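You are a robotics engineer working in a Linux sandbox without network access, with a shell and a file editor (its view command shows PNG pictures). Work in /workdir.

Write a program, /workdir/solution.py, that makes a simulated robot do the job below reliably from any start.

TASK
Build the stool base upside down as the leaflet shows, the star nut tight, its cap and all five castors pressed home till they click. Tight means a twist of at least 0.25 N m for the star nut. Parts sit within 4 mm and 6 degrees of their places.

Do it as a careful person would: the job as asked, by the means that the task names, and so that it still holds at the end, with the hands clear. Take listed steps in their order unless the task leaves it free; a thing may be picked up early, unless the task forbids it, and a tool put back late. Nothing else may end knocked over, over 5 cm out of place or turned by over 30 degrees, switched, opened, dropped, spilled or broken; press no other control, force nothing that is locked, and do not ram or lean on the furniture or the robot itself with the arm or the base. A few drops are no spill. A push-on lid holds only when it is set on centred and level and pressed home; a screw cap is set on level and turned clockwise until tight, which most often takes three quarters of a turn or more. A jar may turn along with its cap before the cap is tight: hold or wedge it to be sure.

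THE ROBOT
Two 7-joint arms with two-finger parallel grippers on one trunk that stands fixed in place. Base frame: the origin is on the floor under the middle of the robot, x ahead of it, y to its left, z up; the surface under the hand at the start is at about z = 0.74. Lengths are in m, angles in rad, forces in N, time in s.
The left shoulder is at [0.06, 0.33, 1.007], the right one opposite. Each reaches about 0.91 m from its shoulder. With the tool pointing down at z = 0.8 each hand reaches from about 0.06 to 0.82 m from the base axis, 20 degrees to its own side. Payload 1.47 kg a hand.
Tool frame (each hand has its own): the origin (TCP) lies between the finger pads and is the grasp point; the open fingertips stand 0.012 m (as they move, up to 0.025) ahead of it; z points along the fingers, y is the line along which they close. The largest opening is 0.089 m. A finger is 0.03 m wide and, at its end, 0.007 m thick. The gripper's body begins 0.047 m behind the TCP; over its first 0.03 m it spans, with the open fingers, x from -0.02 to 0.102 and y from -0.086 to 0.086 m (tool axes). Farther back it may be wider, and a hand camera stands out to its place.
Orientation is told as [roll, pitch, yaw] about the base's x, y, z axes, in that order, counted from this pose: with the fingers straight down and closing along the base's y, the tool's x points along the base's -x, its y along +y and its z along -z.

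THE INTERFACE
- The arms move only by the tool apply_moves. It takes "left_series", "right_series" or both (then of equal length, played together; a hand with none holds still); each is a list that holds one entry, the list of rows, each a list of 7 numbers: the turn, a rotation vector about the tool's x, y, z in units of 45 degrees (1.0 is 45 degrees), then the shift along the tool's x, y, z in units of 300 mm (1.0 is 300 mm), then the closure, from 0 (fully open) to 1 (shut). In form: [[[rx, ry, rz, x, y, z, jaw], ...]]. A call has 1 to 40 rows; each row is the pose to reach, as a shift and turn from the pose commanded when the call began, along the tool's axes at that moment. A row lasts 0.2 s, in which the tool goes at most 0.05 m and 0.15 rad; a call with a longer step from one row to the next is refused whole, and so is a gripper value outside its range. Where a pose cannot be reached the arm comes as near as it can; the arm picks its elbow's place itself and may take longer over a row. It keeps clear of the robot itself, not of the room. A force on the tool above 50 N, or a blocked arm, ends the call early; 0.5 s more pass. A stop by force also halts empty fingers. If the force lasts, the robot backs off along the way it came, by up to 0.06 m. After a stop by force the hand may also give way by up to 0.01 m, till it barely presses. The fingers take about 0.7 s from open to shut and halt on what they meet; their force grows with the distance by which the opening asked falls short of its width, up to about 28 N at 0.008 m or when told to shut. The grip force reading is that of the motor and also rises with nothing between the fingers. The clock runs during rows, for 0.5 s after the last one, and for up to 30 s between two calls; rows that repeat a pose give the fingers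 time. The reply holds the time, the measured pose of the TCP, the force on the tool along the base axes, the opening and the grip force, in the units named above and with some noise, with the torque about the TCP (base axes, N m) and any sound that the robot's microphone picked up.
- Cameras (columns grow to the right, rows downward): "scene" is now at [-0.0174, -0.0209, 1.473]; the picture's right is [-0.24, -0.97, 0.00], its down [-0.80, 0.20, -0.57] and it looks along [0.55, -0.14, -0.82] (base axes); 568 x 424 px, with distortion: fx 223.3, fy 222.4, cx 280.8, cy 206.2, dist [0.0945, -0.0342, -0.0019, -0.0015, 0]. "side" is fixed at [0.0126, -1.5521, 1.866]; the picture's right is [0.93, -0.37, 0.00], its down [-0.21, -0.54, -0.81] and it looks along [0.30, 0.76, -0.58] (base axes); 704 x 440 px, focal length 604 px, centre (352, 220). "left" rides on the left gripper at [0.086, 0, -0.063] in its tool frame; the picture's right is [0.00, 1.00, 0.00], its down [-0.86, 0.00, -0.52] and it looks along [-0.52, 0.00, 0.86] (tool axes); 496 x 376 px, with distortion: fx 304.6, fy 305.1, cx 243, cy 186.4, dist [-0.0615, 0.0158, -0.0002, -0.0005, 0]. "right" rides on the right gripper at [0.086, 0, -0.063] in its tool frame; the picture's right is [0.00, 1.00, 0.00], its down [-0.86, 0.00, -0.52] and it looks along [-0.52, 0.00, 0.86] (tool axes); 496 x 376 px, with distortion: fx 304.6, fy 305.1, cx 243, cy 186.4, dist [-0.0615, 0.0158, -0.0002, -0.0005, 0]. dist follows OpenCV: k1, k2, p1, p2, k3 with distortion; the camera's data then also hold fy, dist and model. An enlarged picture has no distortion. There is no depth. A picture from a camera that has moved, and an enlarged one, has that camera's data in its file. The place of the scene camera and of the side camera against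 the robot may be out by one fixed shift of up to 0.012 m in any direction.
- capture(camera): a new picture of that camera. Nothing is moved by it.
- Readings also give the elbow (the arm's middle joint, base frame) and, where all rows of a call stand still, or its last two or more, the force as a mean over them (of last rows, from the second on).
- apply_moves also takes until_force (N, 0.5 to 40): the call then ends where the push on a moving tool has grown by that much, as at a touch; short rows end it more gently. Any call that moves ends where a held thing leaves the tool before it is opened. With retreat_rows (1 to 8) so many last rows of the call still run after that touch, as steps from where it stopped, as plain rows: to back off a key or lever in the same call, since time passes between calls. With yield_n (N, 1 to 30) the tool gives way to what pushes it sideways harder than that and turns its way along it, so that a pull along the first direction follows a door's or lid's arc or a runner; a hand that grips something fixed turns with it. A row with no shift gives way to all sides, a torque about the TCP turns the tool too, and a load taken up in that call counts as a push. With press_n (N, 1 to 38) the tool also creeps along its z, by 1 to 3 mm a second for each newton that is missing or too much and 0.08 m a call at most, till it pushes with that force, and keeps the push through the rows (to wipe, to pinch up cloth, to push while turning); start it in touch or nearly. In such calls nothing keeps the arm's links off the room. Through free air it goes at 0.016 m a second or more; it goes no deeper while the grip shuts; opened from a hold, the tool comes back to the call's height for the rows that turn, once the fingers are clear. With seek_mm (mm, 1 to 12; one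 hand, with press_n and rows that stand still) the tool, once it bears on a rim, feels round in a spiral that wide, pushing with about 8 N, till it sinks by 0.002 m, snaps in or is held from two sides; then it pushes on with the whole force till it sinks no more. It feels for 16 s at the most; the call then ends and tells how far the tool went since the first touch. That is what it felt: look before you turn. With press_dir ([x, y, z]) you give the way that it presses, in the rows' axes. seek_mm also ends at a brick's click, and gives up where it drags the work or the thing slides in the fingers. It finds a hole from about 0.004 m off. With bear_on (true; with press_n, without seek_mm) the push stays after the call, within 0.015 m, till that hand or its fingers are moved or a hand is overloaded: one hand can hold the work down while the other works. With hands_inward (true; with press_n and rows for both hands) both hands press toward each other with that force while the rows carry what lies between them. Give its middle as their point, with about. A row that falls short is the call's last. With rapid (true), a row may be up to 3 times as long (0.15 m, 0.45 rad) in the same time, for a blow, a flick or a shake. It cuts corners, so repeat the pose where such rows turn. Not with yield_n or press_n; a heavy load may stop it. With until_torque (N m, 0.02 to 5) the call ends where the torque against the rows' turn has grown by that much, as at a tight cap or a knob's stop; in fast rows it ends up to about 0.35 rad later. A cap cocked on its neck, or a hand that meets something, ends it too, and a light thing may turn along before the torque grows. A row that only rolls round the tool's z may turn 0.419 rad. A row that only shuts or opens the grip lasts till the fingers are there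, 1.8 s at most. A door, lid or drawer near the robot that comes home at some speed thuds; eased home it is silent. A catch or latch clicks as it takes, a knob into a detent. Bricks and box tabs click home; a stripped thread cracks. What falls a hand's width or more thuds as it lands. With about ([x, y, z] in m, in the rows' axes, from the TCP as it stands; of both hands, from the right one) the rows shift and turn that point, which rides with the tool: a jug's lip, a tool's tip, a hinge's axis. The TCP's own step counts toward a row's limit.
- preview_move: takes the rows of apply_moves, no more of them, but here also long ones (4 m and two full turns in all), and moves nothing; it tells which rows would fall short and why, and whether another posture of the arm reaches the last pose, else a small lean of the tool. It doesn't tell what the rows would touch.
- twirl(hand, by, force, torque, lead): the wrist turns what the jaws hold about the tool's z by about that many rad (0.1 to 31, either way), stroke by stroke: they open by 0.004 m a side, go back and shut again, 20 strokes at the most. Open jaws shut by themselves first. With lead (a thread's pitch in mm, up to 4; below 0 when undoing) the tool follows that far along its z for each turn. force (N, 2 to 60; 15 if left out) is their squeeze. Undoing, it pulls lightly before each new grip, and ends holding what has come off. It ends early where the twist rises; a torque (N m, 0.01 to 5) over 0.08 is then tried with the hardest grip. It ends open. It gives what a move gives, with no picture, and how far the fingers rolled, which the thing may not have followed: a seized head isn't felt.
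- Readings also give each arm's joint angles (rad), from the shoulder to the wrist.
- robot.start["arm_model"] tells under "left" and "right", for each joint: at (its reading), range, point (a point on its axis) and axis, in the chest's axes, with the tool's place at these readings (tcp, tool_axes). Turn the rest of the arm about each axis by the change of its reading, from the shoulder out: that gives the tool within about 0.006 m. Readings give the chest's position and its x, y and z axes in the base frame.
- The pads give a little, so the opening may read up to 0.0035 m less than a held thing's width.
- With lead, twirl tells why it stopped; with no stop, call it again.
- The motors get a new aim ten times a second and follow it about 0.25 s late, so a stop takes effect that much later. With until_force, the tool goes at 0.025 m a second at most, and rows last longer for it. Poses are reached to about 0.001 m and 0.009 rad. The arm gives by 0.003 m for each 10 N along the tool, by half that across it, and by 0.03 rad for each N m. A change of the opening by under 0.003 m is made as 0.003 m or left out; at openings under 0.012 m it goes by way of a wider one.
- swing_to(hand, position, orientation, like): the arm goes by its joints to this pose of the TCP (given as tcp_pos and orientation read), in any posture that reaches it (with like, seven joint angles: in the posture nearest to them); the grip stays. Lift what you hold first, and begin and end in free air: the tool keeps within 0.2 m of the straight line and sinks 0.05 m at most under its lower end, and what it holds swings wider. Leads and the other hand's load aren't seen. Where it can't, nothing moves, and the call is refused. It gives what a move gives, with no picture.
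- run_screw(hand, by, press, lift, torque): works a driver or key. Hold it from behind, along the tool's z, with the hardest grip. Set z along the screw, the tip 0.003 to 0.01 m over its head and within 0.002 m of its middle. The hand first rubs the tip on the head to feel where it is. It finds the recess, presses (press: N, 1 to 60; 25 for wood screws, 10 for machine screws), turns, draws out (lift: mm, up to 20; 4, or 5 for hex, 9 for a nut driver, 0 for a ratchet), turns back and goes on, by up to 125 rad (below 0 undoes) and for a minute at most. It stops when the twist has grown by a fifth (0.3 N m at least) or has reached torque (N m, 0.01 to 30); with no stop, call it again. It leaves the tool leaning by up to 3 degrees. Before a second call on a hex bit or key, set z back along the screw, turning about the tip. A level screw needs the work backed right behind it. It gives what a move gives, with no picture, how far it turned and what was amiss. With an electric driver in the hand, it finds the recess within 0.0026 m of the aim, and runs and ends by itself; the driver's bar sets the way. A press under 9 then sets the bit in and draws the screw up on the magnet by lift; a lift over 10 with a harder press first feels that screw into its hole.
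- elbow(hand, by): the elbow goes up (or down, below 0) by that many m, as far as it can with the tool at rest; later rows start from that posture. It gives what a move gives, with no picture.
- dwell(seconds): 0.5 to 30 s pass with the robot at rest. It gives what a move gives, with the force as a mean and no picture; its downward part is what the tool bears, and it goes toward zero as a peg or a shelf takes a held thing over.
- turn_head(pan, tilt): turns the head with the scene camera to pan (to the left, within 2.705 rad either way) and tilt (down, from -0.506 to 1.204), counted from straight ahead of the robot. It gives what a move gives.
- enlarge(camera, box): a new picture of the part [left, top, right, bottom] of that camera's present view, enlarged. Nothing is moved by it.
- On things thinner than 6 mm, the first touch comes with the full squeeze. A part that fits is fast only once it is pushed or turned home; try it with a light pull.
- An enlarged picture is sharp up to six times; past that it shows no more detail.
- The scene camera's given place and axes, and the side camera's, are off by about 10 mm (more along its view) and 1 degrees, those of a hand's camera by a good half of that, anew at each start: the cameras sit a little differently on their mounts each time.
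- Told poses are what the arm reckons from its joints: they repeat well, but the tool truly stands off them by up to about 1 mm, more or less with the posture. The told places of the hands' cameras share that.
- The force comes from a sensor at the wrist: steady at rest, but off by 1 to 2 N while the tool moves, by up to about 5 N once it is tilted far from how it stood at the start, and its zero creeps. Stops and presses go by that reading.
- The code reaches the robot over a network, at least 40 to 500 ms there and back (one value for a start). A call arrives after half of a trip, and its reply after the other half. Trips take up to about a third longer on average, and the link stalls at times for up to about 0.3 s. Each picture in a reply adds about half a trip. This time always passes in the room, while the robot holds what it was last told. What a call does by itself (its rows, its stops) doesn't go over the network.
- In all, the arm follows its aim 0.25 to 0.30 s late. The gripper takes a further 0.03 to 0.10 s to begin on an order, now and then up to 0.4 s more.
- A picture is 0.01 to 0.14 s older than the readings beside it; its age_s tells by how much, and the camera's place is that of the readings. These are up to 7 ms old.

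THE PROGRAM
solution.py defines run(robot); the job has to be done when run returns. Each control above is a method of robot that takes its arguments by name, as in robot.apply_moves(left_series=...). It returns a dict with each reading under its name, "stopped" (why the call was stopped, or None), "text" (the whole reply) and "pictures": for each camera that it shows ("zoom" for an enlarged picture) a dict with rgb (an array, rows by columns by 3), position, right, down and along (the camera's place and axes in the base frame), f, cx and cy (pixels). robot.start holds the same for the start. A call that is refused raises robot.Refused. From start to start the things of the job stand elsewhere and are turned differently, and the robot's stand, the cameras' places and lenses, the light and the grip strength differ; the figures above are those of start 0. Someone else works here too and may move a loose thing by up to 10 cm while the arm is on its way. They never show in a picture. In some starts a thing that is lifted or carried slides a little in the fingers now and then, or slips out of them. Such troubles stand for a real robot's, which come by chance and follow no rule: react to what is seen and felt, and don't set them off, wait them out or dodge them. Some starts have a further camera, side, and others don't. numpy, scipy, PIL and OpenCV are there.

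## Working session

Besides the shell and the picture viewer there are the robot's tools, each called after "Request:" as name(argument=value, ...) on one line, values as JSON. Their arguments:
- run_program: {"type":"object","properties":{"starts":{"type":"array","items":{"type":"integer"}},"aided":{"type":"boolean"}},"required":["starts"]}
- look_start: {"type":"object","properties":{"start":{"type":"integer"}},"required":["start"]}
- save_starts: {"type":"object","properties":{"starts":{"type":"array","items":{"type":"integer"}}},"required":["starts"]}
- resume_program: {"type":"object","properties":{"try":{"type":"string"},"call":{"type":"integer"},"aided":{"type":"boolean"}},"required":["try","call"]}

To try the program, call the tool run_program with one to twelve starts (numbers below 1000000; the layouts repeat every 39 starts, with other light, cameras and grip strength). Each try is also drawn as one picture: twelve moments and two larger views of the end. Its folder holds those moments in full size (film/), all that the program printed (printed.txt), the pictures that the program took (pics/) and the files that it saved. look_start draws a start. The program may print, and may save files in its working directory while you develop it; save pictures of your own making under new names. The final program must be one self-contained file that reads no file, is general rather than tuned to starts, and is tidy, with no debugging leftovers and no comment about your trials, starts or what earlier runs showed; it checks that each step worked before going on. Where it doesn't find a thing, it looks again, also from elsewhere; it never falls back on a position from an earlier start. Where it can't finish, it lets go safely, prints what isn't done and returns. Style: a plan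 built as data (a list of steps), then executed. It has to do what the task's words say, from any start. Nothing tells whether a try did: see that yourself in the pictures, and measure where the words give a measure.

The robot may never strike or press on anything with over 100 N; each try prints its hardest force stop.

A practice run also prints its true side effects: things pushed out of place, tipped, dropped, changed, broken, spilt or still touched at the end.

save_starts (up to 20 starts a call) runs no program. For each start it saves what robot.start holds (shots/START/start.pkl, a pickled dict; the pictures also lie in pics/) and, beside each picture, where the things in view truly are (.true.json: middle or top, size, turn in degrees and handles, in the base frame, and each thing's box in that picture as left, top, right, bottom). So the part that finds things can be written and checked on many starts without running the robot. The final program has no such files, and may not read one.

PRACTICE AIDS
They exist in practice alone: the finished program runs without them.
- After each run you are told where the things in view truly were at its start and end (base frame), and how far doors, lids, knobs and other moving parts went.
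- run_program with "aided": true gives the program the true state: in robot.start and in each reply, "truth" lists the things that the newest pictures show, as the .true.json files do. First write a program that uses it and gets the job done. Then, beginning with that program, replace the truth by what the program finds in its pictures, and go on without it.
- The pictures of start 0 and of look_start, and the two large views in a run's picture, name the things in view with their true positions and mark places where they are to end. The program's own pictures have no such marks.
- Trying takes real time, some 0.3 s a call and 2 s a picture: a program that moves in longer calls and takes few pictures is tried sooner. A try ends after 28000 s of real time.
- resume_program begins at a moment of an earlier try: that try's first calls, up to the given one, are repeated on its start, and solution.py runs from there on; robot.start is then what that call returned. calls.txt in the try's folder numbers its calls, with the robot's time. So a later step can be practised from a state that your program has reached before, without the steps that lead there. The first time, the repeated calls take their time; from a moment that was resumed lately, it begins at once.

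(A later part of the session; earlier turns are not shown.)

```bash
cd /workdir; cut -c1-260 runs/008_start8/log.txt | tail -n +151; cd dev; cat src/30_vision.py src/35_bench.py
```

```text
assembly [-0.02  0.2  -0.24  0.02  0.06  0.62] 0.809
line up [ 0.41 -0.53  6.21] [-0.05 -0.03  0.21]
    #103 t=204.7 l apply  [0.6247, 0.0855, 0.8121] F [-0.1, 0.0, -1.2] M [-0.02, -0.01, 0.0] gap 0.03 27.9  
    #104 look l [ 0.2 -0.8 -0.2  0.7 -1.5  0.2]
load [ 0.   -0.03  0.07 -0.38  1.36  0.39] 0.866
assembly [-0.2  -0.03  0.12 -0.01 -0.1  -0.68] 0.8891
line up [0.03 1.02 0.3 ] [ 0.01  0.08 -0.28]
    #105 t=206.8 l apply  [0.6247, 0.0842, 0.8117] F [0.3, 0.0, -1.0] M [-0.01, 0.05, -0.01] gap 0.03 28.2  
    #106 look l [-0.1 -0.6  0.3 -0.4  1.9 -4.1]
load [ 0.    0.02  0.03  0.8   0.36 -0.58] 0.7948
assembly [ 0.26 -0.37 -0.2   0.02  0.05  0.92] 0.8342
line up [ 0.33 -0.51 -0.02] [-0.02  0.12  0.22]
    #107 t=208.8 l apply  [0.6247, 0.0842, 0.8117] F [0.1, 0.2, -1.3] M [-0.04, 0.03, -0.01] gap 0.03 27.6  
    #108 t=212.6 l apply {'until_force': 4} [0.6241, 0.0845, 0.7998] F [0.2, 0.3, -0.9] M [-0.05, 0.02, 0.0] gap 0.03 27.9  
    #109 t=216.3 l apply {'until_force': 6} [0.6248, 0.0843, 0.7794] F [0.3, 0.2, 0.1] M [-0.01, 0.06, -0.07] gap 0.03 28.1 stopped in row 14 (left hand): the force on the tool changed by as much as was asked; the commanded pose now lies on the row's line, as 
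    #110 t=218.1 l dwell {'seconds': 1} [0.6247, 0.0843, 0.7794] F [0.1, 0.2, 0.1] M [0.0, 0.02, -0.06] gap 0.03 27.5  
    #111 t=219.7 l apply  [0.6248, 0.0843, 0.7794] F [0.4, 0.0, -0.1] M [-0.01, 0.08, -0.02] gap 0.0389 0  
    #112 t=221.4 l apply  [0.6245, 0.0849, 0.8294] F [0.3, 0.1, 0.0] M [-0.02, 0.04, -0.01] gap 0.0389 0  
    #113 look l [-0.4 -0.7  0.  -0.  -0.1 -1.1]
# --------------------------------------------------------------------------------------------- vision

CAMERA_MOUNT = frame([0.086, 0, -0.063], Y, [-0.8557, 0, -0.5175], [-0.5175, 0, 0.8557])
RESTING = np.array([30 * MM, 30 * MM, 0.1 * MM, 0.05 * DEG, 0.05 * DEG, 20 * DEG])
LEVEL = np.array([30 * MM, 30 * MM, 20 * MM, 0.6 * DEG, 0.6 * DEG, 20 * DEG])
LOOSE = np.array([30 * MM, 30 * MM, 10 * MM, 20 * DEG, 20 * DEG, 20 * DEG])


@dataclass
class Lens:
    """What is learnt about one camera: the error of its mount and the hue in which it shows the bench."""
    error: np.ndarray = field(default_factory=lambda: np.eye(4))
    bench_hue: np.ndarray = None


class View:
    """One undistorted picture of a hand's camera."""

    def __init__(self, picture, lens, gap):
        self.rgb, self.lens = picture["rgb"], lens
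        self.focal, self.centre = picture["f"], np.array([picture["cx"], picture["cy"]])
        self.size = np.array(self.rgb.shape[1::-1])
        self.told = frame(picture["position"], picture["right"], picture["down"], picture["along"])
        self.told[:3, :3] = Rotation.from_matrix(self.told[:3, :3]).as_matrix()
        self.tool = self.told @ inv(CAMERA_MOUNT)
        self.fingers = (Shape(finger_solids(gap)), self.tool)
        self.slopes = self.gradients(0.9)

    @property
    def pose(self):
        return self.told @ self.lens.error

    def gradients(self, blur):
        smooth = cv2.GaussianBlur(self.rgb.astype(np.float32), (0, 0), blur)
        return [cv2.Sobel(smooth, -1, dx, 1 - dx, scale=1 / 8) for dx in (1, 0)]

    def project(self, points):
        local = carry(inv(self.pose), points)
        return self.centre + self.focal * local[..., :2] / np.maximum(local[..., 2:], 1e-3)

    def shows(self, pixels, border=0):
        return ((pixels >= border) & (pixels <= self.size - 1 - border)).all(-1)

    def on_plane(self, pixels, height):
        """Where the rays through pixels meet a level plane."""
        rays = np.insert((pixels - self.centre) / self.focal, 2, 1, -1) @ self.pose[:3, :3].T
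        return self.pose[:3, 3] + rays * (height - self.pose[2, 3]) / np.minimum(rays[..., 2:], -1e-3)

    def pixel_size(self, point):
        return length(point - self.pose[:3, 3]) / self.focal

    def covered(self, bodies, grow=0):
        """The pixels that these bodies cover."""
        mask = np.zeros(self.rgb.shape[:2], np.uint8)
        for shape, pose in bodies:
            for solid in shape.solids:
                if (carry(inv(self.pose) @ pose, solid)[:, 2] > 0).any():
                    pixels = np.clip(self.project(carry(pose, solid)), -20000, 20000)
                    cv2.fillConvexPoly(mask, cv2.convexHull(pixels.round().astype(np.int32)), 1)
        return grown(mask, grow) > 0

    def hue(self):
        """Red and blue against green, as logarithms, and the brightness."""
        smooth = cv2.GaussianBlur(self.rgb.astype(np.float32), (0, 0), 1.1) + 4
        return np.log(smooth[..., ::2] / smooth[..., 1:2]), smooth.mean(2)

    @cached_property
    def colours(self):
        """Masks of what the pixels look like, judged against the bench top."""
        hue, light = self.hue()
        red, blue = (hue - self.lens.bench_hue).transpose(2, 0, 1)
        like_bench = (np.abs(red) < 0.07) & (np.abs(blue + 0.02) < 0.095)
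        light = light / np.percentile(light[like_bench] if like_bench.mean() > 0.02 else light, 65)
        dark = (light < 0.38) | ((light < 0.6) & (blue > 0.09))
        dark &= (red < 0.3) & (blue > -0.4)
        return {"bench": like_bench & ~dark, "dark": dark, "grey": (blue > 0.075) & (red < 0.1) | dark,
                "red": (red > 0.5) & (blue > -0.25), "yellow": (blue < -0.45 - 0.8 * np.maximum(red - 0.1, 0)) & (red < 0.4),
                "wood": (red > 0.1) & (red < 0.45) & (blue < -0.05) & (blue > -0.55) & ~dark}


def grown(image, cells):
    disc = cv2.getStructuringElement(cv2.MORPH_ELLIPSE, (2 * int(cells) + 1,) * 2)
    return cv2.dilate(image, disc)


def sampled(image, pixels):
    """An image at an array of pixel positions (rows by columns by 2)."""
    return cv2.remap(image, pixels.astype(np.float32), None, cv2.INTER_LINEAR)


def visible_edges(view, bodies, others=()):
    """The edge points of the bodies that the view shows: base-frame points, pixels and normals in the picture."""
    eye = view.pose[:3, 3]
    parts = [(pose, *shape.outline(carry(inv(pose), eye))) for shape, pose in bodies]
    points = np.vstack([carry(pose, p) for pose, p, _ in parts])
    directions = np.vstack([d @ pose[:3, :3].T for pose, _, d in parts])
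    pixels = view.project(points)
    along = view.project(points + 1e-4 * directions) - pixels
    keep = view.shows(pixels, 3) & (length(along) > 0.25e-4 / view.pixel_size(points))
    blockers = [(body, 0.45 * MM) for body in bodies] + [(body, -1 * MM) for body in [view.fingers, *others]]
    for (shape, pose), shrink in blockers:
        rays = unit(eye - points)
        near = keep & (length(np.cross(carry(pose, shape.middle) - points, rays)) < shape.radius + 2 * MM)
        keep[near] = np.isinf(shape.entry(carry(inv(pose), points[near]), rays[near] @ pose[:3, :3], shrink))
    return points[keep], pixels[keep], unit(along[keep])[:, ::-1] * [1, -1]


def nearest_edges(view, pixels, normals, reach):
    """For each pixel, the offset along its normal to the likeliest edge in the picture, and that edge's weight."""
    steps = np.arange(-np.ceil(reach) - 1, np.ceil(reach) + 2)
    tangents = normals[:, ::-1] * [1, -1]
    line = pixels[:, None] + normals[:, None] * steps[:, None]
    gx, gy = (sum(sampled(g, line + k * tangents[:, None]) for k in (-2, 0, 2)) / 3 for g in view.slopes)
    across, along = (length(gx * v[:, :1, None] + gy * v[:, 1:, None]) for v in (normals, tangents))
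    before, middle, after = across[:, :-2], across[:, 1:-1], across[:, 2:]
    clean = np.maximum(middle - 1.5 * along[:, 1:-1] - 0.4, 0)
    weight = clean / (clean + 2) * ((middle >= before) & (middle > after))
    best = np.arange(len(pixels)), (weight * np.exp(-0.5 * (steps[1:-1] / reach) ** 2)).argmax(1)
    fraction = 0.5 * (before - after)[best] / np.minimum((before - 2 * middle + after)[best], -1e-6)
    return steps[1:-1][best[1]] + np.clip(fraction, -0.5, 0.5), weight[best]


def fit(members, pose, views, freedom, others=(), reaches=(4, 3, 2, 1.5, 1, 0.7), axes=np.eye(3)):
    """Moves a pose till the edges of its members (shape, place in that pose) lie on those of the pictures.

    freedom tells how far the pose may be off, as shifts and turns along the given axes; reaches, in mm, tell
    how far edges are sought in each round.  Returns the pose and the share of the edges that then agree.
    """
    moved, agreement = np.zeros(6), 0.0
    for reach in reaches:
        slopes, misses, weights, scales, agree = [], [], [], [], []
        for view in views:
            points, pixels, normals = visible_edges(view, [(s, pose @ place) for s, place in members], others)
            if len(points) < 8:
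                continue
            size = view.pixel_size(pose[:3, 3])
            offsets, strength = nearest_edges(view, pixels, normals, max(1.5, reach * MM / size))
            local = carry(inv(view.pose), points)
            slope = np.column_stack([normals, -(normals * local[:, :2]).sum(1) / local[:, 2]])
            slope = slope * size * view.focal / local[:, 2:] @ view.pose[:3, :3].T
            slopes.append(np.hstack([slope @ axes, np.cross(points - pose[:3, 3], slope) @ axes]))
            misses.append(offsets * size)
            noise = 0.15 * MM + 0.4 * size
            weights.append(strength * min(1, 60 / len(points)) / noise ** 2)
            scales.append(np.full(len(points), max(0.3 * reach * MM, 0.5 * size)))
            agree.append(np.sqrt(strength) * np.exp(-0.5 * (offsets * size / (1.4 * noise)) ** 2))
        if not slopes:
            return pose, 0.0
        slopes, misses, weights, scales = (np.concatenate(a) for a in (slopes, misses, weights, scales))
        step = np.zeros(6)
        for widen in (4, 2, 1, 1, 1):
            trust = weights / (1 + ((misses - slopes @ step) / (widen * scales)) ** 2)
            step = np.linalg.solve(slopes.T * trust @ slopes + np.diag(freedom ** -2.0),
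                                   slopes.T @ (trust * misses) - moved / freedom ** 2)
        moved += step
        pose = shift(*axes @ step[:3]) @ turned_at(pose, turn(axes @ step[3:]), pose[:3, 3])
        agreement = np.concatenate(agree).mean()
    return pose, agreement


def alone(shape):
    return [(shape, np.eye(4))]


def slide(members, guesses, view, radius, others=(), keep=4):
    """Slides each guessed pose about in a level plane, up to a radius; returns those that suit the picture best."""
    middle = np.mean([guess[:3, 3] for guess in guesses], 0)
    zoom = min(1.0, view.pixel_size(middle) / (0.9 * MM))
    gx, gy = (cv2.resize(g, None, fx=zoom, fy=zoom) / zoom ** 0.5 for g in view.gradients(0.8 / zoom))
    span = int(radius * zoom / view.pixel_size(middle)) + 1
    maps = []
    for angle in np.arange(12) * 15 * DEG:
        across, along = (length(gx * np.cos(a) + gy * np.sin(a)) for a in (angle, angle + np.pi / 2))
        clean = np.maximum(across - 1.5 * along - 0.5, 0).astype(np.float32)
        maps.append(np.pad(cv2.GaussianBlur(clean / (clean + 4), (0, 0), 0.7), span + 1))
    windows = np.lib.stride_tricks.sliding_window_view(np.array(maps), (2 * span + 1,) * 2, (1, 2))
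    found = []
    for guess in guesses:
        _, pixels, normals = visible_edges(view, [(shape, guess @ place) for shape, place in members], others)
        if len(pixels) < 8:
            continue
        every = slice(None, None, len(pixels) // 150 + 1)
        columns, rows = ((pixels[every] + 0.5) * zoom + 0.5).round().astype(int).T
        bins = np.round(heading(normals[every].T) / (15 * DEG)).astype(int) % 12
        scores = windows[bins, rows, columns].mean(0)
        offset = (np.array(np.unravel_index(scores.argmax(), scores.shape))[::-1] - span) / zoom
        centre = carry(guess, members[0][0].middle)
        found.append((scores.max(), shift(*view.on_plane(view.project(centre) + offset, centre[2]) - centre) @ guess))
    return [pose for _, pose in sorted(found, key=lambda item: -item[0])[:keep]]


def locate(members, guesses, views, radius, freedom, others=(), keep=4):
    """The best fit, and its agreement, from guesses that are slid about in the first view."""
    fits = [fit(members, pose, views, freedom, others) for pose in slide(members, guesses, views[0], radius, others, keep)]
    return max(fits, key=lambda item: item[1], default=(guesses[0], 0.0))


# ---------------------------------------------------------------------------------------------- bench

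CELL = 2 * MM
GRID_ORIGIN = np.array([0.10, -0.90])
GRID = GRID_ORIGIN + CELL * np.stack(np.mgrid[:520, :830], -1)
UPRIGHT, UPSIDE_DOWN = np.eye(4), turn(X, np.pi)
ON_SIDE, ON_OTHER_SIDE = turn(X, 90 * DEG), turn(X, -90 * DEG)


@dataclass(eq=False)
class Kind:
    """A sort of thing: how it looks from above, and the ways it can rest on a level top."""
    name: str
    shape: Shape
    count: int
    colour: str
    patch: tuple            # length and width of its colour patch, in mm; one number for a disc
    patch_height: float
    rests: tuple = (UPRIGHT,)
    period: float = 360     # it looks the same after this turn about its z, in degrees (0: after any)
    loose: bool = True      # one of the job's parts, which the hands may move

    def resting(self, rest, x, y, level, yaw):
        """The pose in one of its rests, with its middle over x, y."""
        pose = turn(Z, yaw) @ rest
        middle = carry(pose, self.shape.middle if self.name != "castor" else np.zeros(3))
        if self.period < 360 and abs(rest[2, 2]) > 0.99:
            middle = np.zeros(3)
        return shift(x - middle[0], y - middle[1], level - carry(pose, self.shape.corners)[:, 2].min()) @ pose

    def yaws(self, rest, step):
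        period = self.period if abs(rest[2, 2]) > 0.99 else 360
        return np.arange(0, max(period, 1), step) * DEG


KINDS = {kind.name: kind for kind in [
    Kind("leaflet", LEAFLET, 1, "grey", (80, 420), 0.0, loose=False),
    Kind("hub", HUB, 1, "grey", (112,), 0.038, period=72),
    Kind("plate", PLATE, 1, "grey", (106,), 0.005, (UPRIGHT, UPSIDE_DOWN), period=0),
    Kind("leg", LEG, 5, "dark", (172, 24), 0.026, (UPRIGHT, ON_SIDE, ON_OTHER_SIDE, UPSIDE_DOWN)),
    Kind("castor", CASTOR, 5, "grey", (48,), 0.040, (ON_SIDE, ON_OTHER_SIDE)),
    Kind("nut", NUT, 1, "red", (38,), 0.014, (UPRIGHT, UPSIDE_DOWN), period=72),
    Kind("washer", WASHER, 1, "yellow", (28,), 0.020, period=0),
    Kind("cap", CAP, 1, "yellow", (16,), 0.012, (UPRIGHT, UPSIDE_DOWN, ON_SIDE), period=0),
    Kind("block", BLOCK, 1, "wood", (210, 160), 0.028, loose=False),
    Kind("peg board", PEG_BOARD, 1, "wood", (190, 56), 0.008, loose=False)]}


@dataclass(eq=False)
class Thing:
    kind: Kind
    pose: np.ndarray
    place: np.ndarray = None    # its pose in the hub's frame, once it is fitted

    @property
    def body(self):
        return self.kind.shape, self.pose

    @property
    def middle(self):
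        return carry(self.pose, self.kind.shape.middle)


def cells(points):
    """Grid indices of points."""
    index = np.round((np.asarray(points)[..., :2] - GRID_ORIGIN) / CELL).astype(int)
    return np.clip(index[..., 0], 0, GRID.shape[0] - 1), np.clip(index[..., 1], 0, GRID.shape[1] - 1)


def footprint(bodies, grow=0.0):
    mask = np.zeros(GRID.shape[:2], np.uint8)
    for shape, pose in bodies:
        for solid in shape.solids:
            cv2.fillConvexPoly(mask, cv2.convexHull(np.column_stack(cells(carry(pose, solid))[::-1])), 1)
    return grown(mask, round(grow / CELL)) > 0


def room_in(mask):
    """How far each cell lies from the nearest one outside the mask."""
    return cv2.distanceTransform(mask.astype(np.uint8), cv2.DIST_L2, 5) * CELL


def relief(bodies, level):
    """The height of the top of the bodies over each cell of the grid."""
    heights = np.full(GRID.shape[:2], level, np.float32)
    for shape, pose in bodies:
        under = footprint([(shape, pose)])
        origins = carry(inv(pose), np.insert(GRID[under], 2, 2.0, 1))
        heights[under] = np.maximum(heights[under], 2.0 - shape.entry(origins, -pose[2:3, :3], -0.5 * MM))
    return heights


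def evidence(views, colour, height, hidden_by=(), finger_margin=6):
    """For each cell, the share of the views that show this colour at that height; steep views count most."""
    votes, weights = np.zeros((2, *GRID.shape[:2]), np.float32)
    for view in views:
        pixels = view.project(np.insert(GRID, 2, height, 2))
        clear = ~(view.covered([view.fingers], finger_margin) | view.covered(hidden_by, 3 * MM * view.focal / 0.4))
        slant = length(GRID - view.pose[:2, 3]) / (view.pose[2, 3] - height)
        weight = sampled(clear.astype(np.float32), pixels) / (1 + slant ** 2) ** 3
        votes += weight * sampled(view.colours[colour].astype(np.float32), pixels)
        weights += weight
    return votes / (weights + 0.003)


def patch_kernel(patch, yaw):
    """Weights that answer with 1 to a patch of this size and heading that stands free."""
    half = np.array(patch) / 2
    span = int((length(half) + 12) * MM / CELL)
    offsets = np.stack(np.mgrid[-span:span + 1, -span:span + 1], -1) * CELL / MM @ turn(Z, yaw)[:2, :2]
    outside = length(offsets) - half[0] if len(patch) == 1 else (np.abs(offsets) - half).max(-1)
    inner, ring = outside <= 0, (outside > 3) & (outside < 11)
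    return (inner / inner.sum() - 0.7 * ring / ring.sum()).astype(np.float32)


def patches(votes, patch, count, allowed):
    """The places (x, y, heading, score) where the votes form such a patch, best first."""
    yaws = np.arange(0, 180, 3 if len(patch) == 2 else 180) * DEG
    scores, headings = np.full(votes.shape, -1, np.float32), np.zeros(votes.shape)
    for yaw in yaws:
        score = cv2.filter2D(votes, -1, patch_kernel(patch, yaw), borderType=cv2.BORDER_CONSTANT)
        headings[score > scores] = yaw
        scores = np.maximum(scores, score)
    scores[~allowed] = -1
    found = []
    while len(found) < count and scores.max() > 0.3:
        best = np.unravel_index(scores.argmax(), scores.shape)
        found.append((*GRID[best], headings[best], scores[best]))
        offsets = np.abs((GRID - GRID[best]) @ turn(Z, headings[best])[:2, :2]) / MM
        scores[(offsets[..., 0] < 0.85 * patch[0]) & (offsets[..., 1] < patch[-1])] = -1
    return found


def learn_bench_hue(views, level):
    """The commonest hue in front of the robot."""
    pixels = np.stack(np.meshgrid(np.arange(0, views[0].size[0], 4), np.arange(0, views[0].size[1] * 2 // 3, 4)), -1)
    hues = []
    for view in views:
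        ahead = (np.abs(view.on_plane(pixels, level)[..., :2] - [0.56, -0.08]) < [0.18, 0.45]).all(-1)
        hues.append(view.hue()[0][pixels[..., 1], pixels[..., 0]][ahead])
    hues = np.vstack(hues)
    hue = np.median(hues, 0)
    for radius in (0.1, 0.06, 0.04, 0.04):
        hue = hues[length(hues - hue) < radius].mean(0)
    return hue


def facing(views, point, count=3):
    """Those of the views that show a point best."""
    def slant(view):
        pixel = view.project(point)
        column, row = np.clip(pixel, 0, view.size - 1).astype(int)
        hidden = not view.shows(pixel, 12) or view.covered([view.fingers], 20)[row, column]
        return length(unit(point - view.pose[:3, 3])[:2]) + 0.5 * (not view.shows(pixel, 45)) + 10 * hidden

    ranked = sorted(views, key=slant)
    return ranked[:1] + [view for view in ranked[1:count] if slant(view) < 10]


class Bench:
    """The bench top and what is on it."""

    def __init__(self, level):
        self.level = level
        self.top = np.ones(GRID.shape[:2], bool)
        self.things = []

    def all(self, name):
        return [thing for thing in self.things if thing.kind.name == name]

    @property
    def hub(self):
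        return self.all("hub")[0]

    def assembly(self):
        """The hub and what is fitted to it."""
        return [thing for thing in self.things if thing.place is not None]

    def move_assembly(self, pose):
        for thing in self.assembly():
            thing.pose = pose @ thing.place

    def bodies(self, *but):
        return [thing.body for thing in self.things if thing not in but]

    def find_top(self, views, finger_margin):
        bare = evidence(views, "bench", self.level, finger_margin=finger_margin) > 0.4
        bare = cv2.morphologyEx(bare.astype(np.uint8), cv2.MORPH_OPEN, np.ones((5, 5), np.uint8))
        _, labels, stats, _ = cv2.connectedComponentsWithStats(bare)
        largest = np.argwhere(labels == 1 + stats[1:, cv2.CC_STAT_AREA].argmax())[:, ::-1].astype(np.int32)
        corners = cv2.boxPoints(cv2.minAreaRect(largest)).round().astype(np.int32)
        self.top = cv2.fillConvexPoly(np.zeros_like(bare), corners, 1) > 0

    def find_leaflet(self, views, finger_margin):
        """The leaflet's foot is a long straight border with bare bench before it and none behind."""
        covered = 1 - evidence(views, "bench", self.level, finger_margin=finger_margin)
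        span = int(0.24 / CELL)
        offsets = np.stack(np.mgrid[-span:span + 1, -span:span + 1], -1) * CELL
        best = (0.0, None)
        for yaw in np.arange(-30, 31, 1.5) * DEG:
            depth, side = (offsets @ turn(Z, yaw)[:2, :2]).transpose(2, 0, 1)
            foot = (depth > 0) & (depth < 0.03) & (np.abs(side) < 0.21)
            before = (depth > -0.02) & (depth < 0.02) & (np.abs(side) < 0.23) & ~foot
            scores = cv2.filter2D(covered, -1, (foot / foot.sum() - before / before.sum()).astype(np.float32))
            scores[~self.inside(0.05)] = 0
            if scores.max() > best[0]:
                x, y = GRID[np.unravel_index(scores.argmax(), scores.shape)]
                best = scores.max(), shift(x, y, self.level) @ turn(Z, yaw)
        return [Thing(KINDS["leaflet"], best[1])] if best[0] > 0.5 else []

    def supports(self, x, y):
        """The levels on which a thing at x, y may rest: the bench, and a board that lies there."""
        boards = [t for t in self.things if t.kind.colour == "wood" and footprint([t.body], 0.012)[cells([x, y])]]
        return [self.level] + [self.level + board.kind.shape.corners[:, 2].max() for board in boards]

    def guesses(self, kind, x, y, yaws=None, step=8):
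        """Poses for a thing seen at x, y: in each of its rests, on each support."""
        levels = self.supports(x, y) + [self.level + 18.3 * MM] * (kind.name == "washer")
        return [kind.resting(rest, x, y, level, yaw) for rest in kind.rests for level in levels
                for yaw in (kind.yaws(rest, step) if yaws is None else yaws)]

    def find(self, kind, views, calibrated=True):
        """Adds the things of a kind that the views show, as many as are missing."""
        missing, margin = kind.count - len(self.all(kind.name)), 8 if calibrated else 25
        if missing < 1:
            return
        if kind.name == "leaflet":
            self.things += self.find_leaflet(views, margin)
            return
        known = [thing.body for thing in self.things if thing.kind.colour != "wood" or kind.colour == "wood"]
        votes = evidence(views, kind.colour, self.level + kind.patch_height, known, margin)
        found = []
        for x, y, yaw, score in patches(votes, kind.patch, missing + 2 * kind.loose, self.inside(0.004)):
            if not kind.loose:
                found.append((score, kind.resting(UPRIGHT, x, y, self.level, yaw)))
                continue
            yaws = yaw + np.array([-3, 0, 3, 177, 180, 183]) * DEG if len(kind.patch) == 2 else None
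            near = facing(views, np.array([x, y, self.level + kind.patch_height]), 3 if calibrated else 1)
            pose, agreement = locate(alone(kind.shape), self.guesses(kind, x, y, yaws), near,
                                     0.012 if calibrated else 0.04, RESTING if calibrated else LEVEL, known)
            found.append((score + agreement * (3 if kind.name == "hub" else 1) - 0.25, pose))
        for score, pose in sorted(found, key=lambda item: -item[0]):
            thing = Thing(kind, pose)
            rivals = [other for other in self.all(kind.name) if length(other.middle - thing.middle) < 0.03]
            debug("found", kind.name, thing.middle.round(4), round(score, 2), round(tilt_of(pose) / DEG))
            if score > 0.4 and not rivals and len(self.all(kind.name)) < kind.count:
                self.things.append(thing)

    def inside(self, margin):
        """The cells that lie this far inside the edge of the bench top."""
        return room_in(self.top) > margin


def calibrate(views, poses, level):
    """The mount error of a camera, and the hub's true pose, from the poses in which its views show the hub."""
    marks = np.array([[0, 0, 38], [50, 0, 38], [-50, 0, 38], [0, 50, 38], [0, -50, 38]]) * MM
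    seen = [carry(inv(view.pose) @ pose, marks) for view, pose in zip(views, poses)]

    def unpack(values):
        return nudged(np.eye(4), values[:6]), shift(*values[6:9]) @ turn(Z, values[9])

    def misses(values):
        error, hub = unpack(values)
        rows = []
        for view, points in zip(views, seen):
            miss = carry(inv(view.told @ error) @ hub, marks) - points
            distance, ray = length(points[0]), unit(points[0])
            rows.append((miss - 0.7 * np.outer(miss @ ray, ray)).ravel() / (0.15 * MM + 0.001 * distance))
        return np.concatenate(rows + [values[:3] / 0.012, values[3:6] / (1.2 * DEG), [(values[8] - level) / 0.004]])

    start = np.concatenate([np.zeros(6), poses[-1][:3, 3], [heading(poses[-1][:3, 0])]])
    values = least_squares(misses, start, loss="soft_l1", x_scale=0.01).x
    worst = np.sqrt((misses(values)[:-7].reshape(len(views), -1) ** 2).mean(1))
    return *unpack(values), worst
```

```bash
cd /workdir/dev; cat src/40_arms.py src/45_hands.py src/50_plan.py
```

```text
# ----------------------------------------------------------------------------------------------- arms

FINGERS_DOWN = turn(Y, np.pi)
EASY_POSTURE = np.array([0.5, 0.3, -0.15, 1.5, 0.0, 1.2, 0.0])
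POSTURE_WEIGHT = np.array([0.0, 0.0, 1.0, 0.0, 0.25, 0.0, 0.0])


class Chain:
    """The joints of one arm; works on many postures at once."""

    def __init__(self, start, hand):
        model = start["arm_model"][hand]
        chest = frame(start["chest position"], *np.array(start["chest axes"]))
        self.zero = np.array(model["at"])
        self.low, self.high = np.array(model["range"]).T
        self.points = carry(chest, model["point"])
        self.axes = unit(np.array(model["axis"]) @ chest[:3, :3].T)
        self.tool = chest @ frame(model["tcp"], *np.array(model["tool_axes"]))
        self.tool[:3, :3] = Rotation.from_matrix(self.tool[:3, :3]).as_matrix()

    def forward(self, joints):
        """Tool poses, and a point and the direction of each joint's axis."""
        poses = np.tile(np.eye(4), (len(joints), 1, 1))
        points, axes = [], []
        for point, axis, angles in zip(self.points, self.axes, (joints - self.zero).T):
            points.append(poses[:, :3, :3] @ point + poses[:, :3, 3])
            axes.append(poses[:, :3, :3] @ axis)
            link = np.tile(np.eye(4), (len(joints), 1, 1))
            link[:, :3, :3] = Rotation.from_rotvec(angles[:, None] * axis).as_matrix()
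            link[:, :3, 3] = point - link[:, :3, :3] @ point
            poses = poses @ link
        return poses @ self.tool, np.stack(points, 1), np.stack(axes, 1)

    def descend(self, goals, joints, rounds, margin):
        """Damped least squares from the given postures; tells which of them arrive."""
        for k in range(rounds + 1):
            poses, points, axes = self.forward(joints)
            error = np.hstack([goals[:, :3, 3] - poses[:, :3, 3],
                               0.25 * rotvec(goals[:, :3, :3] @ poses[:, :3, :3].transpose(0, 2, 1))])
            if k == rounds:
                return joints, length(error) < 1.5 * MM
            jacobian = np.concatenate([np.cross(axes, poses[:, None, :3, 3] - points), 0.25 * axes], 2)
            ease = 0.3 * POSTURE_WEIGHT * (EASY_POSTURE - joints) * (k < rounds - 5)
            error -= np.einsum("nji,nj->ni", jacobian, ease)
            square = jacobian.transpose(0, 2, 1) @ jacobian + 4e-4 * np.eye(6)
            step = ease + (jacobian @ np.linalg.solve(square, error[..., None]))[..., 0]
            step *= np.minimum(1, 0.6 / (np.abs(step).max(1, keepdims=True) + 1e-9))
            joints = np.clip(joints + step, self.low + margin, self.high - margin)

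    def solve(self, goals):
        """The easiest posture for each goal, and its strain (infinite where it is out of reach)."""
        goals = np.asarray(goals)
        seeds = np.tile(EASY_POSTURE, (3 * len(goals), 1))
        seeds[:, 6] = np.tile([-2.1, 0.0, 2.1], len(goals))
        joints, arrived = self.descend(np.repeat(goals, 3, 0), seeds, 24, 0.12)
        strain = np.where(arrived, self.strain(joints), np.inf).reshape(-1, 3)
        best = np.arange(len(goals)), strain.argmin(1)
        return joints.reshape(-1, 3, 7)[best], strain[best]

    def strain(self, joints):
        """Grows near the ends of the joints' ranges, with a stretched elbow and with a twisted arm."""
        room = np.minimum(joints - self.low, self.high - joints)
        cramped = (np.clip(1 - room / 0.5, 0, 1) ** 2).sum(1)
        stretched = np.clip(1 - (joints[:, 3] - 0.4) / 0.6, 0, 2) ** 2
        return cramped + 2 * stretched + 0.3 * (POSTURE_WEIGHT * (joints - EASY_POSTURE) ** 2).sum(1)


WIDEST = 0.0889
CRUISE = 0.105      # a hand and its load cross the bench at least this high over it


@lru_cache(maxsize=None)
def hand_points(gap_mm):
    """Points on the fingers at this opening, and on the rest of the hand, in the tool's frame."""
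    solids = finger_solids(gap_mm * MM)
    fingers = Shape(solids[:2] + solids[3:5]).skin(3.5 * MM)
    return fingers, np.vstack([Shape([solids[2], solids[5]]).skin(8 * MM), Shape(HAND_SOLIDS).skin(14 * MM)])


@lru_cache(maxsize=None)
def skin_of(shape):
    return shape.skin(5 * MM)


def tool_at(position, yaw, lean=0.0):
    """A tool pose with the camera on the side of yaw; lean tips the fingers from straight down toward that side."""
    return shift(*position) @ turn(Z, yaw + np.pi) @ FINGERS_DOWN @ turn(Y, lean)


def camera_on(point, distance, yaw, lean):
    """The tool pose that aims its camera at a point."""
    tool = tool_at([0, 0, 0], yaw, lean)
    camera = tool @ CAMERA_MOUNT
    return shift(*np.asarray(point) - distance * camera[:3, 2] - camera[:3, 3]) @ tool


class Terrain:
    """Heights over the bench, as they are and spread sideways, for telling what a hand would meet."""
    SPREADS = (0, 2, 4, 6, 10, 24, 64)

    def __init__(self, bench, *but):
        heights = relief(bench.bodies(*but), bench.level)
        for leaflet in bench.all("leaflet"):
            heights[GRID[..., 0] > carry(leaflet.pose, LEAFLET.corners)[:, 0].max()] = 2.0
        self.maps = {spread: grown(heights, spread * MM / CELL) if spread < 20 else
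                     cv2.dilate(heights, np.ones((spread + 1,) * 2, np.uint8)) for spread in self.SPREADS}

    def headroom(self, poses, points, spreads):
        """For each spread and pose, how high the lowest of the points is over the terrain."""
        poses = np.asarray(poses, np.float32)
        moved = points.astype(np.float32) @ poses[:, :3, :3].transpose(0, 2, 1) + poses[:, None, :3, 3]
        index = cells(moved)
        return np.array([(moved[..., 2] - self.maps[spread][index]).min(1) for spread in spreads])

    def crowding(self, poses, gaps):
        """A cost for the hand in each pose, with its fingers at all these openings; infinite where it collides."""
        fingers, rest = (np.vstack(points) for points in zip(*(hand_points(round(gap / MM)) for gap in gaps)))
        tight = self.headroom(poses, fingers, (2, 4, 6, 10)) < 1.0 * MM
        near = self.headroom(poses, rest, (4, 10, 24))
        cost = np.array([2.0, 0.6, 0.25]) @ tight[1:] + 0.8 * (near[1] < 8 * MM) + 0.2 * (near[2] < 12 * MM)
        return np.where(tight[0] | (near[0] < 4 * MM), np.inf, cost)

    def arm_clear(self, chain, joints):
        """Whether forearm and wrist stay off the terrain in each posture."""
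        _, points, _ = chain.forward(joints)
        shares = np.linspace(0, 1, 5)[:, None]
        links = np.concatenate([points[:, None, a] * (1 - shares) + points[:, None, b] * shares
                                for a, b in ((3, 5), (5, 6))], 1)
        return (links[..., 2] - 0.06 > self.maps[64][cells(links)]).all(1)


class Arm:
    """One arm with its gripper and camera."""

    def __init__(self, robot, name, readings):
        self.robot, self.name, self.readings = robot, name, readings
        self.side = 1 if name == "left" else -1
        self.chain, self.lens = Chain(robot.start, name), Lens()
        self.pose = self.told_pose()
        self.jaw = 0.0
        self.load, self.hold = None, None       # the thing in the fingers, and its pose in the tool's frame
        self.rest = tool_at([0.28, 0.56 * self.side, 1.06], 0.3 * self.side, 20 * DEG)

    def read(self, key):
        return np.array(self.readings[f"{self.name}_{key}"])

    @property
    def gap(self):
        return float(self.read("finger_gap"))

    def told_pose(self):
        pose = shift(*self.read("tcp_pos"))
        pose[:3, :3] = Rotation.from_euler("xyz", self.read("orientation")).as_matrix()
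        return pose @ FINGERS_DOWN

    def call(self, control, goal=None, **arguments):
        """Runs a control of the robot.  The pose asked for is kept as the tool's pose if the tool got there."""
        try:
            reply = getattr(self.robot, control)(**arguments)
        except self.robot.Refused as refusal:
            raise Trouble(f"the robot refused {control}: {refusal}") from refusal
        self.readings.update(reply)
        told = self.told_pose()
        miss = np.ones(6) if goal is None or reply["stopped"] else difference(goal, told)
        self.pose = goal if length(miss[:3]) < 1.3 * MM and length(miss[3:]) < 0.015 else told
        if self.load:
            self.load.pose = self.pose @ self.hold
        debug_call(self, control, arguments, reply)
        return reply

    def move(self, goal, stride=0.04, settle=1, **options):
        """A straight move, at so many metres a row."""
        step = difference(self.pose, goal)
        count = int(np.clip(np.ceil(max(length(step[:3]) / stride, length(step[3:]) / 0.12)), 1, 40 - settle))
        scale = np.concatenate([step[3:] / (45 * DEG), step[:3] / 0.3])
        rows = [[*(scale * min(k / count, 1)).tolist(), self.jaw] for k in range(1, count + settle + 1)]
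        return self.call("apply_moves", goal, **{f"{self.name}_series": [rows]}, **options)

    def glide(self, goal, stride=0.04, settle=1):
        """A straight move through free air."""
        reply = self.move(goal, stride, settle)
        if reply["stopped"] or apart(self.pose, goal) > 4 * MM:
            raise Trouble(f"the {self.name} hand did not get where it was sent ({reply['stopped']})")

    def set_gap(self, gap):
        self.jaw = float(np.clip(1 - gap / WIDEST, 0, 1))
        return self.move(self.pose)

    def look(self, point=None, radius=0.0):
        """A picture, enlarged about a point so that it still shows a radius round it."""
        start = self.robot.start["pictures"][self.name]
        size = np.array(start["rgb"].shape[1::-1], float)
        corner, extent = np.zeros(2), size
        if point is not None:
            local = carry(inv(self.pose @ CAMERA_MOUNT @ self.lens.error), point)
            depth = max(local[2], 0.03)
            extent = size * np.clip(2 * start["f"] * radius / depth / size[1], 0.25, 1)
            corner = np.clip([start["cx"], start["cy"]] + start["f"] * local[:2] / depth - extent / 2, 0, size - extent)
        try:
            reply = self.robot.enlarge(camera=self.name, box=np.concatenate([corner, corner + extent]).round().tolist())
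        except self.robot.Refused as refusal:
            raise Trouble(f"the robot refused a picture: {refusal}") from refusal
        view = View(reply["pictures"]["zoom"], self.lens, self.gap)
        debug_look(self, view, reply)
        self.pose = view.tool
        if self.load:
            self.load.pose = self.pose @ self.hold
        return view

    def bulk(self):
        """Points on the hand and its load, in the tool's frame."""
        points = list(hand_points(round(self.gap / MM / 4) * 4))
        return np.vstack(points + ([carry(self.hold, skin_of(self.load.kind.shape))] if self.load else []))

    def reach(self, goals, terrain, rise=0.0):
        """The posture and the strain for each goal, which the hand is to leave again straight upward."""
        goals = np.asarray(goals)
        joints, strain = self.chain.solve(goals)
        strain[~terrain.arm_clear(self.chain, joints)] = np.inf
        if rise:
            above, arrived = self.chain.descend(shift(z=rise) @ goals, joints, 10, 0.08)
            strain = np.where(arrived, np.maximum(strain, self.chain.strain(above)), np.inf)
        return joints, strain

    def swing(self, goal, joints):
        angles = Rotation.from_matrix((goal @ FINGERS_DOWN)[:3, :3]).as_euler("xyz")
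        reply = self.call("swing_to", None, hand=self.name, position=goal[:3, 3].tolist(),
                          orientation=angles.tolist(), like=joints.tolist())
        if reply["stopped"] or apart(self.pose, goal) > 6 * MM:
            raise Trouble(f"the {self.name} arm did not swing through ({reply['stopped']})")

    def travel(self, goal, bench, terrain):
        """Up, across by the joints and down to a goal, on a way that keeps off the terrain."""
        points = self.bulk()
        now = self.read("joint angles")[None]
        end, strain = self.chain.solve([goal])
        if np.isinf(strain[0]):
            raise Trouble(f"the {self.name} hand cannot reach its goal")
        detours = [[]] + [[tool_at([0.42, y * self.side, 1.08], yaw)] for y in (0.3, 0.1) for yaw in (0.0, 1.6, -1.6)]
        for detour, extra in itertools.product(detours, (0.0, 0.04, 0.09)):
            first, last = (lifted(pose, max(0.0, bench.level + CRUISE + extra - carry(pose, points)[:, 2].min()))
                           for pose in (self.pose, goal))
            ends, arrived = self.chain.descend(np.array([first, last]), np.vstack([now, end]), 10, 0.0)
            stops = [ends[0], *(self.chain.solve([pose])[0][0] for pose in detour), ends[1]]
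            way = np.vstack([np.linspace(a, b, 30) for a, b in zip(stops[:-1], stops[1:])])
            room = terrain.headroom(self.chain.forward(way)[0], points, (24,))[0]
            least = min(0.012, room[0] - 0.002, room[-1] - 0.002)
            if arrived.all() and room.min() > least and terrain.arm_clear(self.chain, way[2:-2]).all():
                if apart(first, self.pose) > 2 * MM:
                    self.glide(first, 0.03, 0)
                for pose, joints in zip(detour + [last], stops[1:]):
                    self.swing(pose, joints)
                self.glide(goal, 0.03)
                return
        raise Trouble(f"no free way for the {self.name} hand")


# ------------------------------------------------------------------------------------------- planning

SLOTS = [turn(Z, 72 * DEG * k) @ shift(0.120) for k in range(5)]
STACK = {"plate": 38 * MM, "washer": 51 * MM, "nut": 53 * MM, "cap": 67 * MM}
SOCKET = np.array([75, 0, 30]) * MM
STEM_ROOT = np.array([17, 0, -31]) * MM


def places_for(name, bench):
    """The poses, in the hub's frame, that the next part of a kind may take."""
    fitted = [thing for thing in bench.assembly() if thing.kind.name == name]
    if name == "leg":
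        return [slot for slot in SLOTS if all(apart(slot, leg.place) > 0.05 for leg in fitted)]
    if name == "castor":
        sockets = [carry(leg.place, SOCKET) for leg in bench.all("leg")]
        return [shift(*socket) @ turn(Z, yaw) @ shift(*-STEM_ROOT) for socket in sockets
                for yaw in np.arange(0, 360, 20) * DEG
                if all(length(carry(castor.place, STEM_ROOT) - socket) > 0.05 for castor in fitted)]
    return [shift(z=STACK[name]) @ turn(Z, yaw) for yaw in np.arange(0, 360, 20) * DEG]


def pinches(thing):
    """Ways to pinch a thing, in its frame and in mm: middle, closing line, width, points of contact, cost."""
    def patch(u, us, v, vs):
        return np.array([a * u + b * v for a in us for b in vs])

    name, up = thing.kind.name, thing.pose[2, :3]
    if name == "leg":
        along = np.arange(-14, 15, 4)
        return [([x, 0, 27 - 0.1 * (x + 15)], Y, 29 - 0.063 * x, patch(X, along, Z, range(-8, 6, 2)), abs(x + 20) / 50)
                for x in (-40, -28, -15, 0, 15, 30)]
    if name == "castor":
        found = [([0, 0, 0], Y, 47, patch(X, range(-12, 13, 4), Z, range(-12, 13, 4)), 0.2)] * int(abs(up[1]) < 0.7)
        for angle in np.arange(0, 180, 15) * DEG:
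            line = turn(Y, angle)[:3, 0]
            for offset in (0, 8 * np.sign(up[1])):
                found.append(([0, offset, 0], line, 51, patch(Y, np.arange(-21, 22, 3) - offset, X, [0]),
                              0.02 * abs(offset)))
        return found
    width, low, high = {"hub": (10, 50, 75), "plate": (40, 3, 13), "washer": (30, 0, 2), "nut": (40, 4, 14),
                        "cap": (18, 0, 11)}[name]
    contact = patch(Z, np.linspace(low - high, high - low, 9) / 2, X, [0])
    if name == "nut":
        return [(turn(Z, a)[:3, 0] * 1.3 + [0, 0, 9], turn(Z, a)[:3, 0], width,
                 patch(Z, range(-4, 5), turn(Z, a)[:3, 1], [-9, 9]), 0.0) for a in np.arange(0, 360, 72) * DEG]
    level = heading(np.cross(up, Z)) if abs(up[2]) < 0.99 else 0.0
    return [([0, 0, (low + high) / 2], turn(Z, level + a)[:3, 0], width, contact, 0.0)
            for a in np.arange(0, 180, 20) * DEG]


@dataclass
class Grasp:
    tool: np.ndarray        # the tool's pose in the thing's frame
    width: float
    opening: float
    cost: float

    @property
    def gaps(self):
        return self.width + 5 * MM, self.opening


def grasps(thing, terrain):
    """The grasps of a thing that are clear of it and of all else, as the hand comes straight down."""
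    found, up = [], thing.pose[2, :3]
    own = Terrain(Bench(0.0))
    own.maps[0] = relief([thing.body], 0.0)
    for middle, line, width, contact, cost in pinches(thing):
        roll = abs(line @ up)
        if roll > 0.25:
            continue
        down = unit(line * (line @ up) - up)
        if thing.kind.period < 360 and abs(up[2]) > 0.7:
            down = -np.sign(up[2]) * Z
        group = []
        for sign, lean in itertools.product((1, -1), (0, 15, -15, 30, -30, 45, -45, 55, -55)):
            axes = frame(np.multiply(middle, MM), np.cross(sign * line, down), sign * line, down) @ turn(Y, lean * DEG)
            local = contact @ axes[:3, :3]
            options = []
            for depth, side in itertools.product((0, 2, 3.5, 5, 8, 12, 17), (0, 6, -6, 12, -12) if lean else (0,)):
                held = ((local[:, 2] < depth - 0.5) & (np.abs(local[:, 0] + side) < 14.5)).mean()
                if held > 0.35 and depth < local[:, 2].max() + 7:
                    tool = axes @ shift(-side * MM, 0, depth * MM - finger_reach(width * MM))
                    options.append((cost + 2 * (1 - held) + 0.02 * abs(side) + 0.4 / (depth + 1) + 3 * roll, tool))
            group += options
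        if not group:
            continue
        costs, tools = np.array([cost for cost, _ in group]), np.array([tool for _, tool in group])
        best, openings = np.full(len(group), np.inf), np.zeros(len(group))
        for spare, extra in ((14, 0.0), (7, 0.5)):
            gaps = (width + 5) * MM, (width + spare) * MM
            fingers = np.vstack([points for gap in gaps for points in hand_points(round(gap / MM))])
            crowding = extra + terrain.crowding(thing.pose @ tools, gaps)
            crowding[own.headroom(thing.pose @ tools, fingers, (0,))[0] < 0.5 * MM] = np.inf
            openings[crowding < best] = gaps[1]
            best = np.minimum(best, crowding)
        taken = set()
        for k in np.argsort(costs + best):
            key = tuple(tools[k][:3, :3].round(2).ravel())
            if np.isfinite(best[k]) and key not in taken:
                taken.add(key)
                found.append(Grasp(tools[k], width * MM, openings[k], costs[k] + best[k]))
    return found


def lean_of(tools):
    """The angle between the fingers and straight down."""
    return np.arccos(np.clip(-tools[..., 2, 2], -1, 1))


def fitting_cost(name, grasp):
    """How ill a grasp suits the fitting of a part; infinite where it will not do."""
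    lean = lean_of(grasp.tool)
    if name == "leg":
        return np.inf if lean > 35 * DEG or grasp.tool[0, 0] > 0 else 2 * lean
    if name == "castor":
        return np.inf if lean > 62 * DEG else 0.5 * lean + 3 * abs(grasp.tool[2, 1])
    return np.inf if lean > {"nut": 1, "cap": 17}.get(name, 32) * DEG else 3 * lean


@dataclass
class Transfer:
    arm: Arm
    thing: Thing
    grasp: Grasp
    goal: int       # index into the goals that were offered
    cost: float


def plan_transfer(arms, thing, goals, terrain, fitting, goal_costs=0.0):
    """The best hand, grasp and goal for taking a thing to one of some poses, or None."""
    options = grasps(thing, terrain)
    if fitting:
        options = [Grasp(g.tool, g.width, g.opening, g.cost + fitting_cost(thing.kind.name, g)) for g in options]
    options = [grasp for grasp in options if np.isfinite(grasp.cost)]
    best = None
    for arm in arms if options else []:
        picks = thing.pose @ np.array([grasp.tool for grasp in options])
        costs = arm.reach(picks, terrain, CRUISE)[1] + [grasp.cost for grasp in options] + 0.6 * lean_of(picks)
        pairs = []
        for k in np.argsort(costs)[:40]:
            places = np.asarray(goals) @ options[k].tool
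            usable = np.flatnonzero(lean_of(places) < 62 * DEG)
            if np.isinf(costs[k]) or not len(usable):
                continue
            gaps = options[k].width, options[k].width + 8 * MM
            total = costs[k] + (0.6 * lean_of(places) + goal_costs)[usable] + terrain.crowding(places[usable], gaps)
            pairs += [(cost, k, goal) for cost, goal in zip(total, usable) if np.isfinite(cost)]
        pairs.sort()
        for start in range(0, min(len(pairs), 600), 150):
            batch = pairs[start:start + 150]
            if best and batch[0][0] >= best.cost:
                break
            strains = arm.reach([goals[goal] @ options[k].tool for _, k, goal in batch], terrain, CRUISE)[1]
            for (cost, k, goal), strain in zip(batch, strains):
                if cost + strain < (best.cost if best else np.inf):
                    best = Transfer(arm, thing, options[k], goal, cost + strain)
    return best


def star_points():
    """Points along the finished base, in the hub's frame, and the room that each needs round it."""
    radii = np.array([60, 75, 90, 105, 120, 135, 150, 165, 180, 195])
    rooms = np.array([24, 36, 38, 38, 38, 30, 22, 20, 20, 22])
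    points = np.vstack([[0, 0, 0], *fivefold([np.outer(radii, X)])])
    return points * MM, np.concatenate([[68], np.tile(rooms, 5)]) * MM


def in_the_way(bench, pose, hub_only=False):
    """The loose parts that lie where a base with its hub in this pose is to be built."""
    points, rooms = star_points()
    count = 1 if hub_only else None
    return [thing for thing in bench.things if thing.kind.loose and thing.place is None and
            (room_in(~footprint([thing.body]))[cells(carry(pose, points[:count]))] < rooms[:count] - 5 * MM).any()]


def choose_site(bench, arms):
    """Where to build: on the bench, within reach, off the fixtures, with the least to clear away."""
    points, rooms = star_points()
    hub = bench.hub.pose
    x, y, yaw = np.mgrid[0.34:0.70:0.01, -0.24:0.24:0.01, 0:72 * DEG:4 * DEG].reshape(3, -1)
    x, y, yaw = np.append(x, hub[0, 3]), np.append(y, hub[1, 3]), np.append(yaw, heading(hub[:3, 0]))
    spots = (x + 1j * y)[:, None] + np.exp(1j * yaw)[:, None] * (points[:, 0] + 1j * points[:, 1])
    index = cells(np.stack([spots.real, spots.imag], -1))
    cost = np.where(np.arange(len(x)) < len(x) - 1, 1.2, 0.0)
    cost += 100 * np.clip(0.03 - room_in(bench.top)[index].min(1), 0, 1) + 50 * (room_in(bench.top)[index].min(1) < 0.012)
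    for arm in arms:
        stretch = np.abs(spots - complex(*arm.chain.points[0, :2]))
        cost += 25 * np.clip(stretch[:, 0] - 0.57, 0, 1) + 10 * np.clip(0.3 - stretch.min(1), 0, 1)
    for thing in bench.things:
        if thing is bench.hub:
            continue
        spare = (room_in(~footprint([thing.body]))[index] - rooms).min(1)
        if thing.kind.loose:
            under_hub = room_in(~footprint([thing.body]))[index[0][:, 0], index[1][:, 0]] < rooms[0]
            cost += np.where(under_hub | (thing.kind.name != "leg"), 1.0, 0.3) * (spare < 0)
        else:
            wanted = 0.05 if thing.kind.name == "leaflet" else 0.01
            cost += 50 * (spare < -4 * MM) + 1.0 * np.clip(1 - spare / wanted, 0, 2)
    best = cost.argmin()
    debug("site", x[best], y[best], yaw[best] / DEG, cost[best], "stay", cost[-1])
    return hub if best == len(x) - 1 else shift(x[best], y[best], bench.level) @ turn(Z, yaw[best])


def spare_spots(bench, arms, thing, site, count=8):
    """Roomy places on the bench for setting a thing down, each with a cost."""
    points, _ = star_points()
    star = np.zeros(GRID.shape[:2], np.uint8)
    for ray in cells(carry(site, points[10::10]))[::-1], :
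        for end in zip(*ray):
            cv2.line(star, tuple(map(int, cells(site[:3, 3])[::-1])), tuple(map(int, end)), 1, int(0.05 / CELL))
    star |= footprint([(HUB, site)])
    taken = footprint(bench.bodies(thing)) | (star > 0)
    radius = thing.kind.shape.radius
    spare = np.minimum(room_in(~taken), room_in(bench.top) + 0.01) - radius
    stretch = np.min([np.abs(length(GRID - arm.chain.points[0, :2]) - 0.47) for arm in arms], 0)
    cost = 2.5 * np.clip(1 - spare / 0.06, 0, 1) + 12 * np.clip(stretch - 0.08, 0, 1) + length(GRID - thing.middle[:2])
    cost[spare < 0.012] = np.inf
    spots = []
    while len(spots) < count and np.isfinite(cost.min()):
        best = np.unravel_index(cost.argmin(), cost.shape)
        spots.append((*GRID[best], cost[best]))
        cost[length(GRID - GRID[best]) < 0.08] = np.inf
    return spots
```

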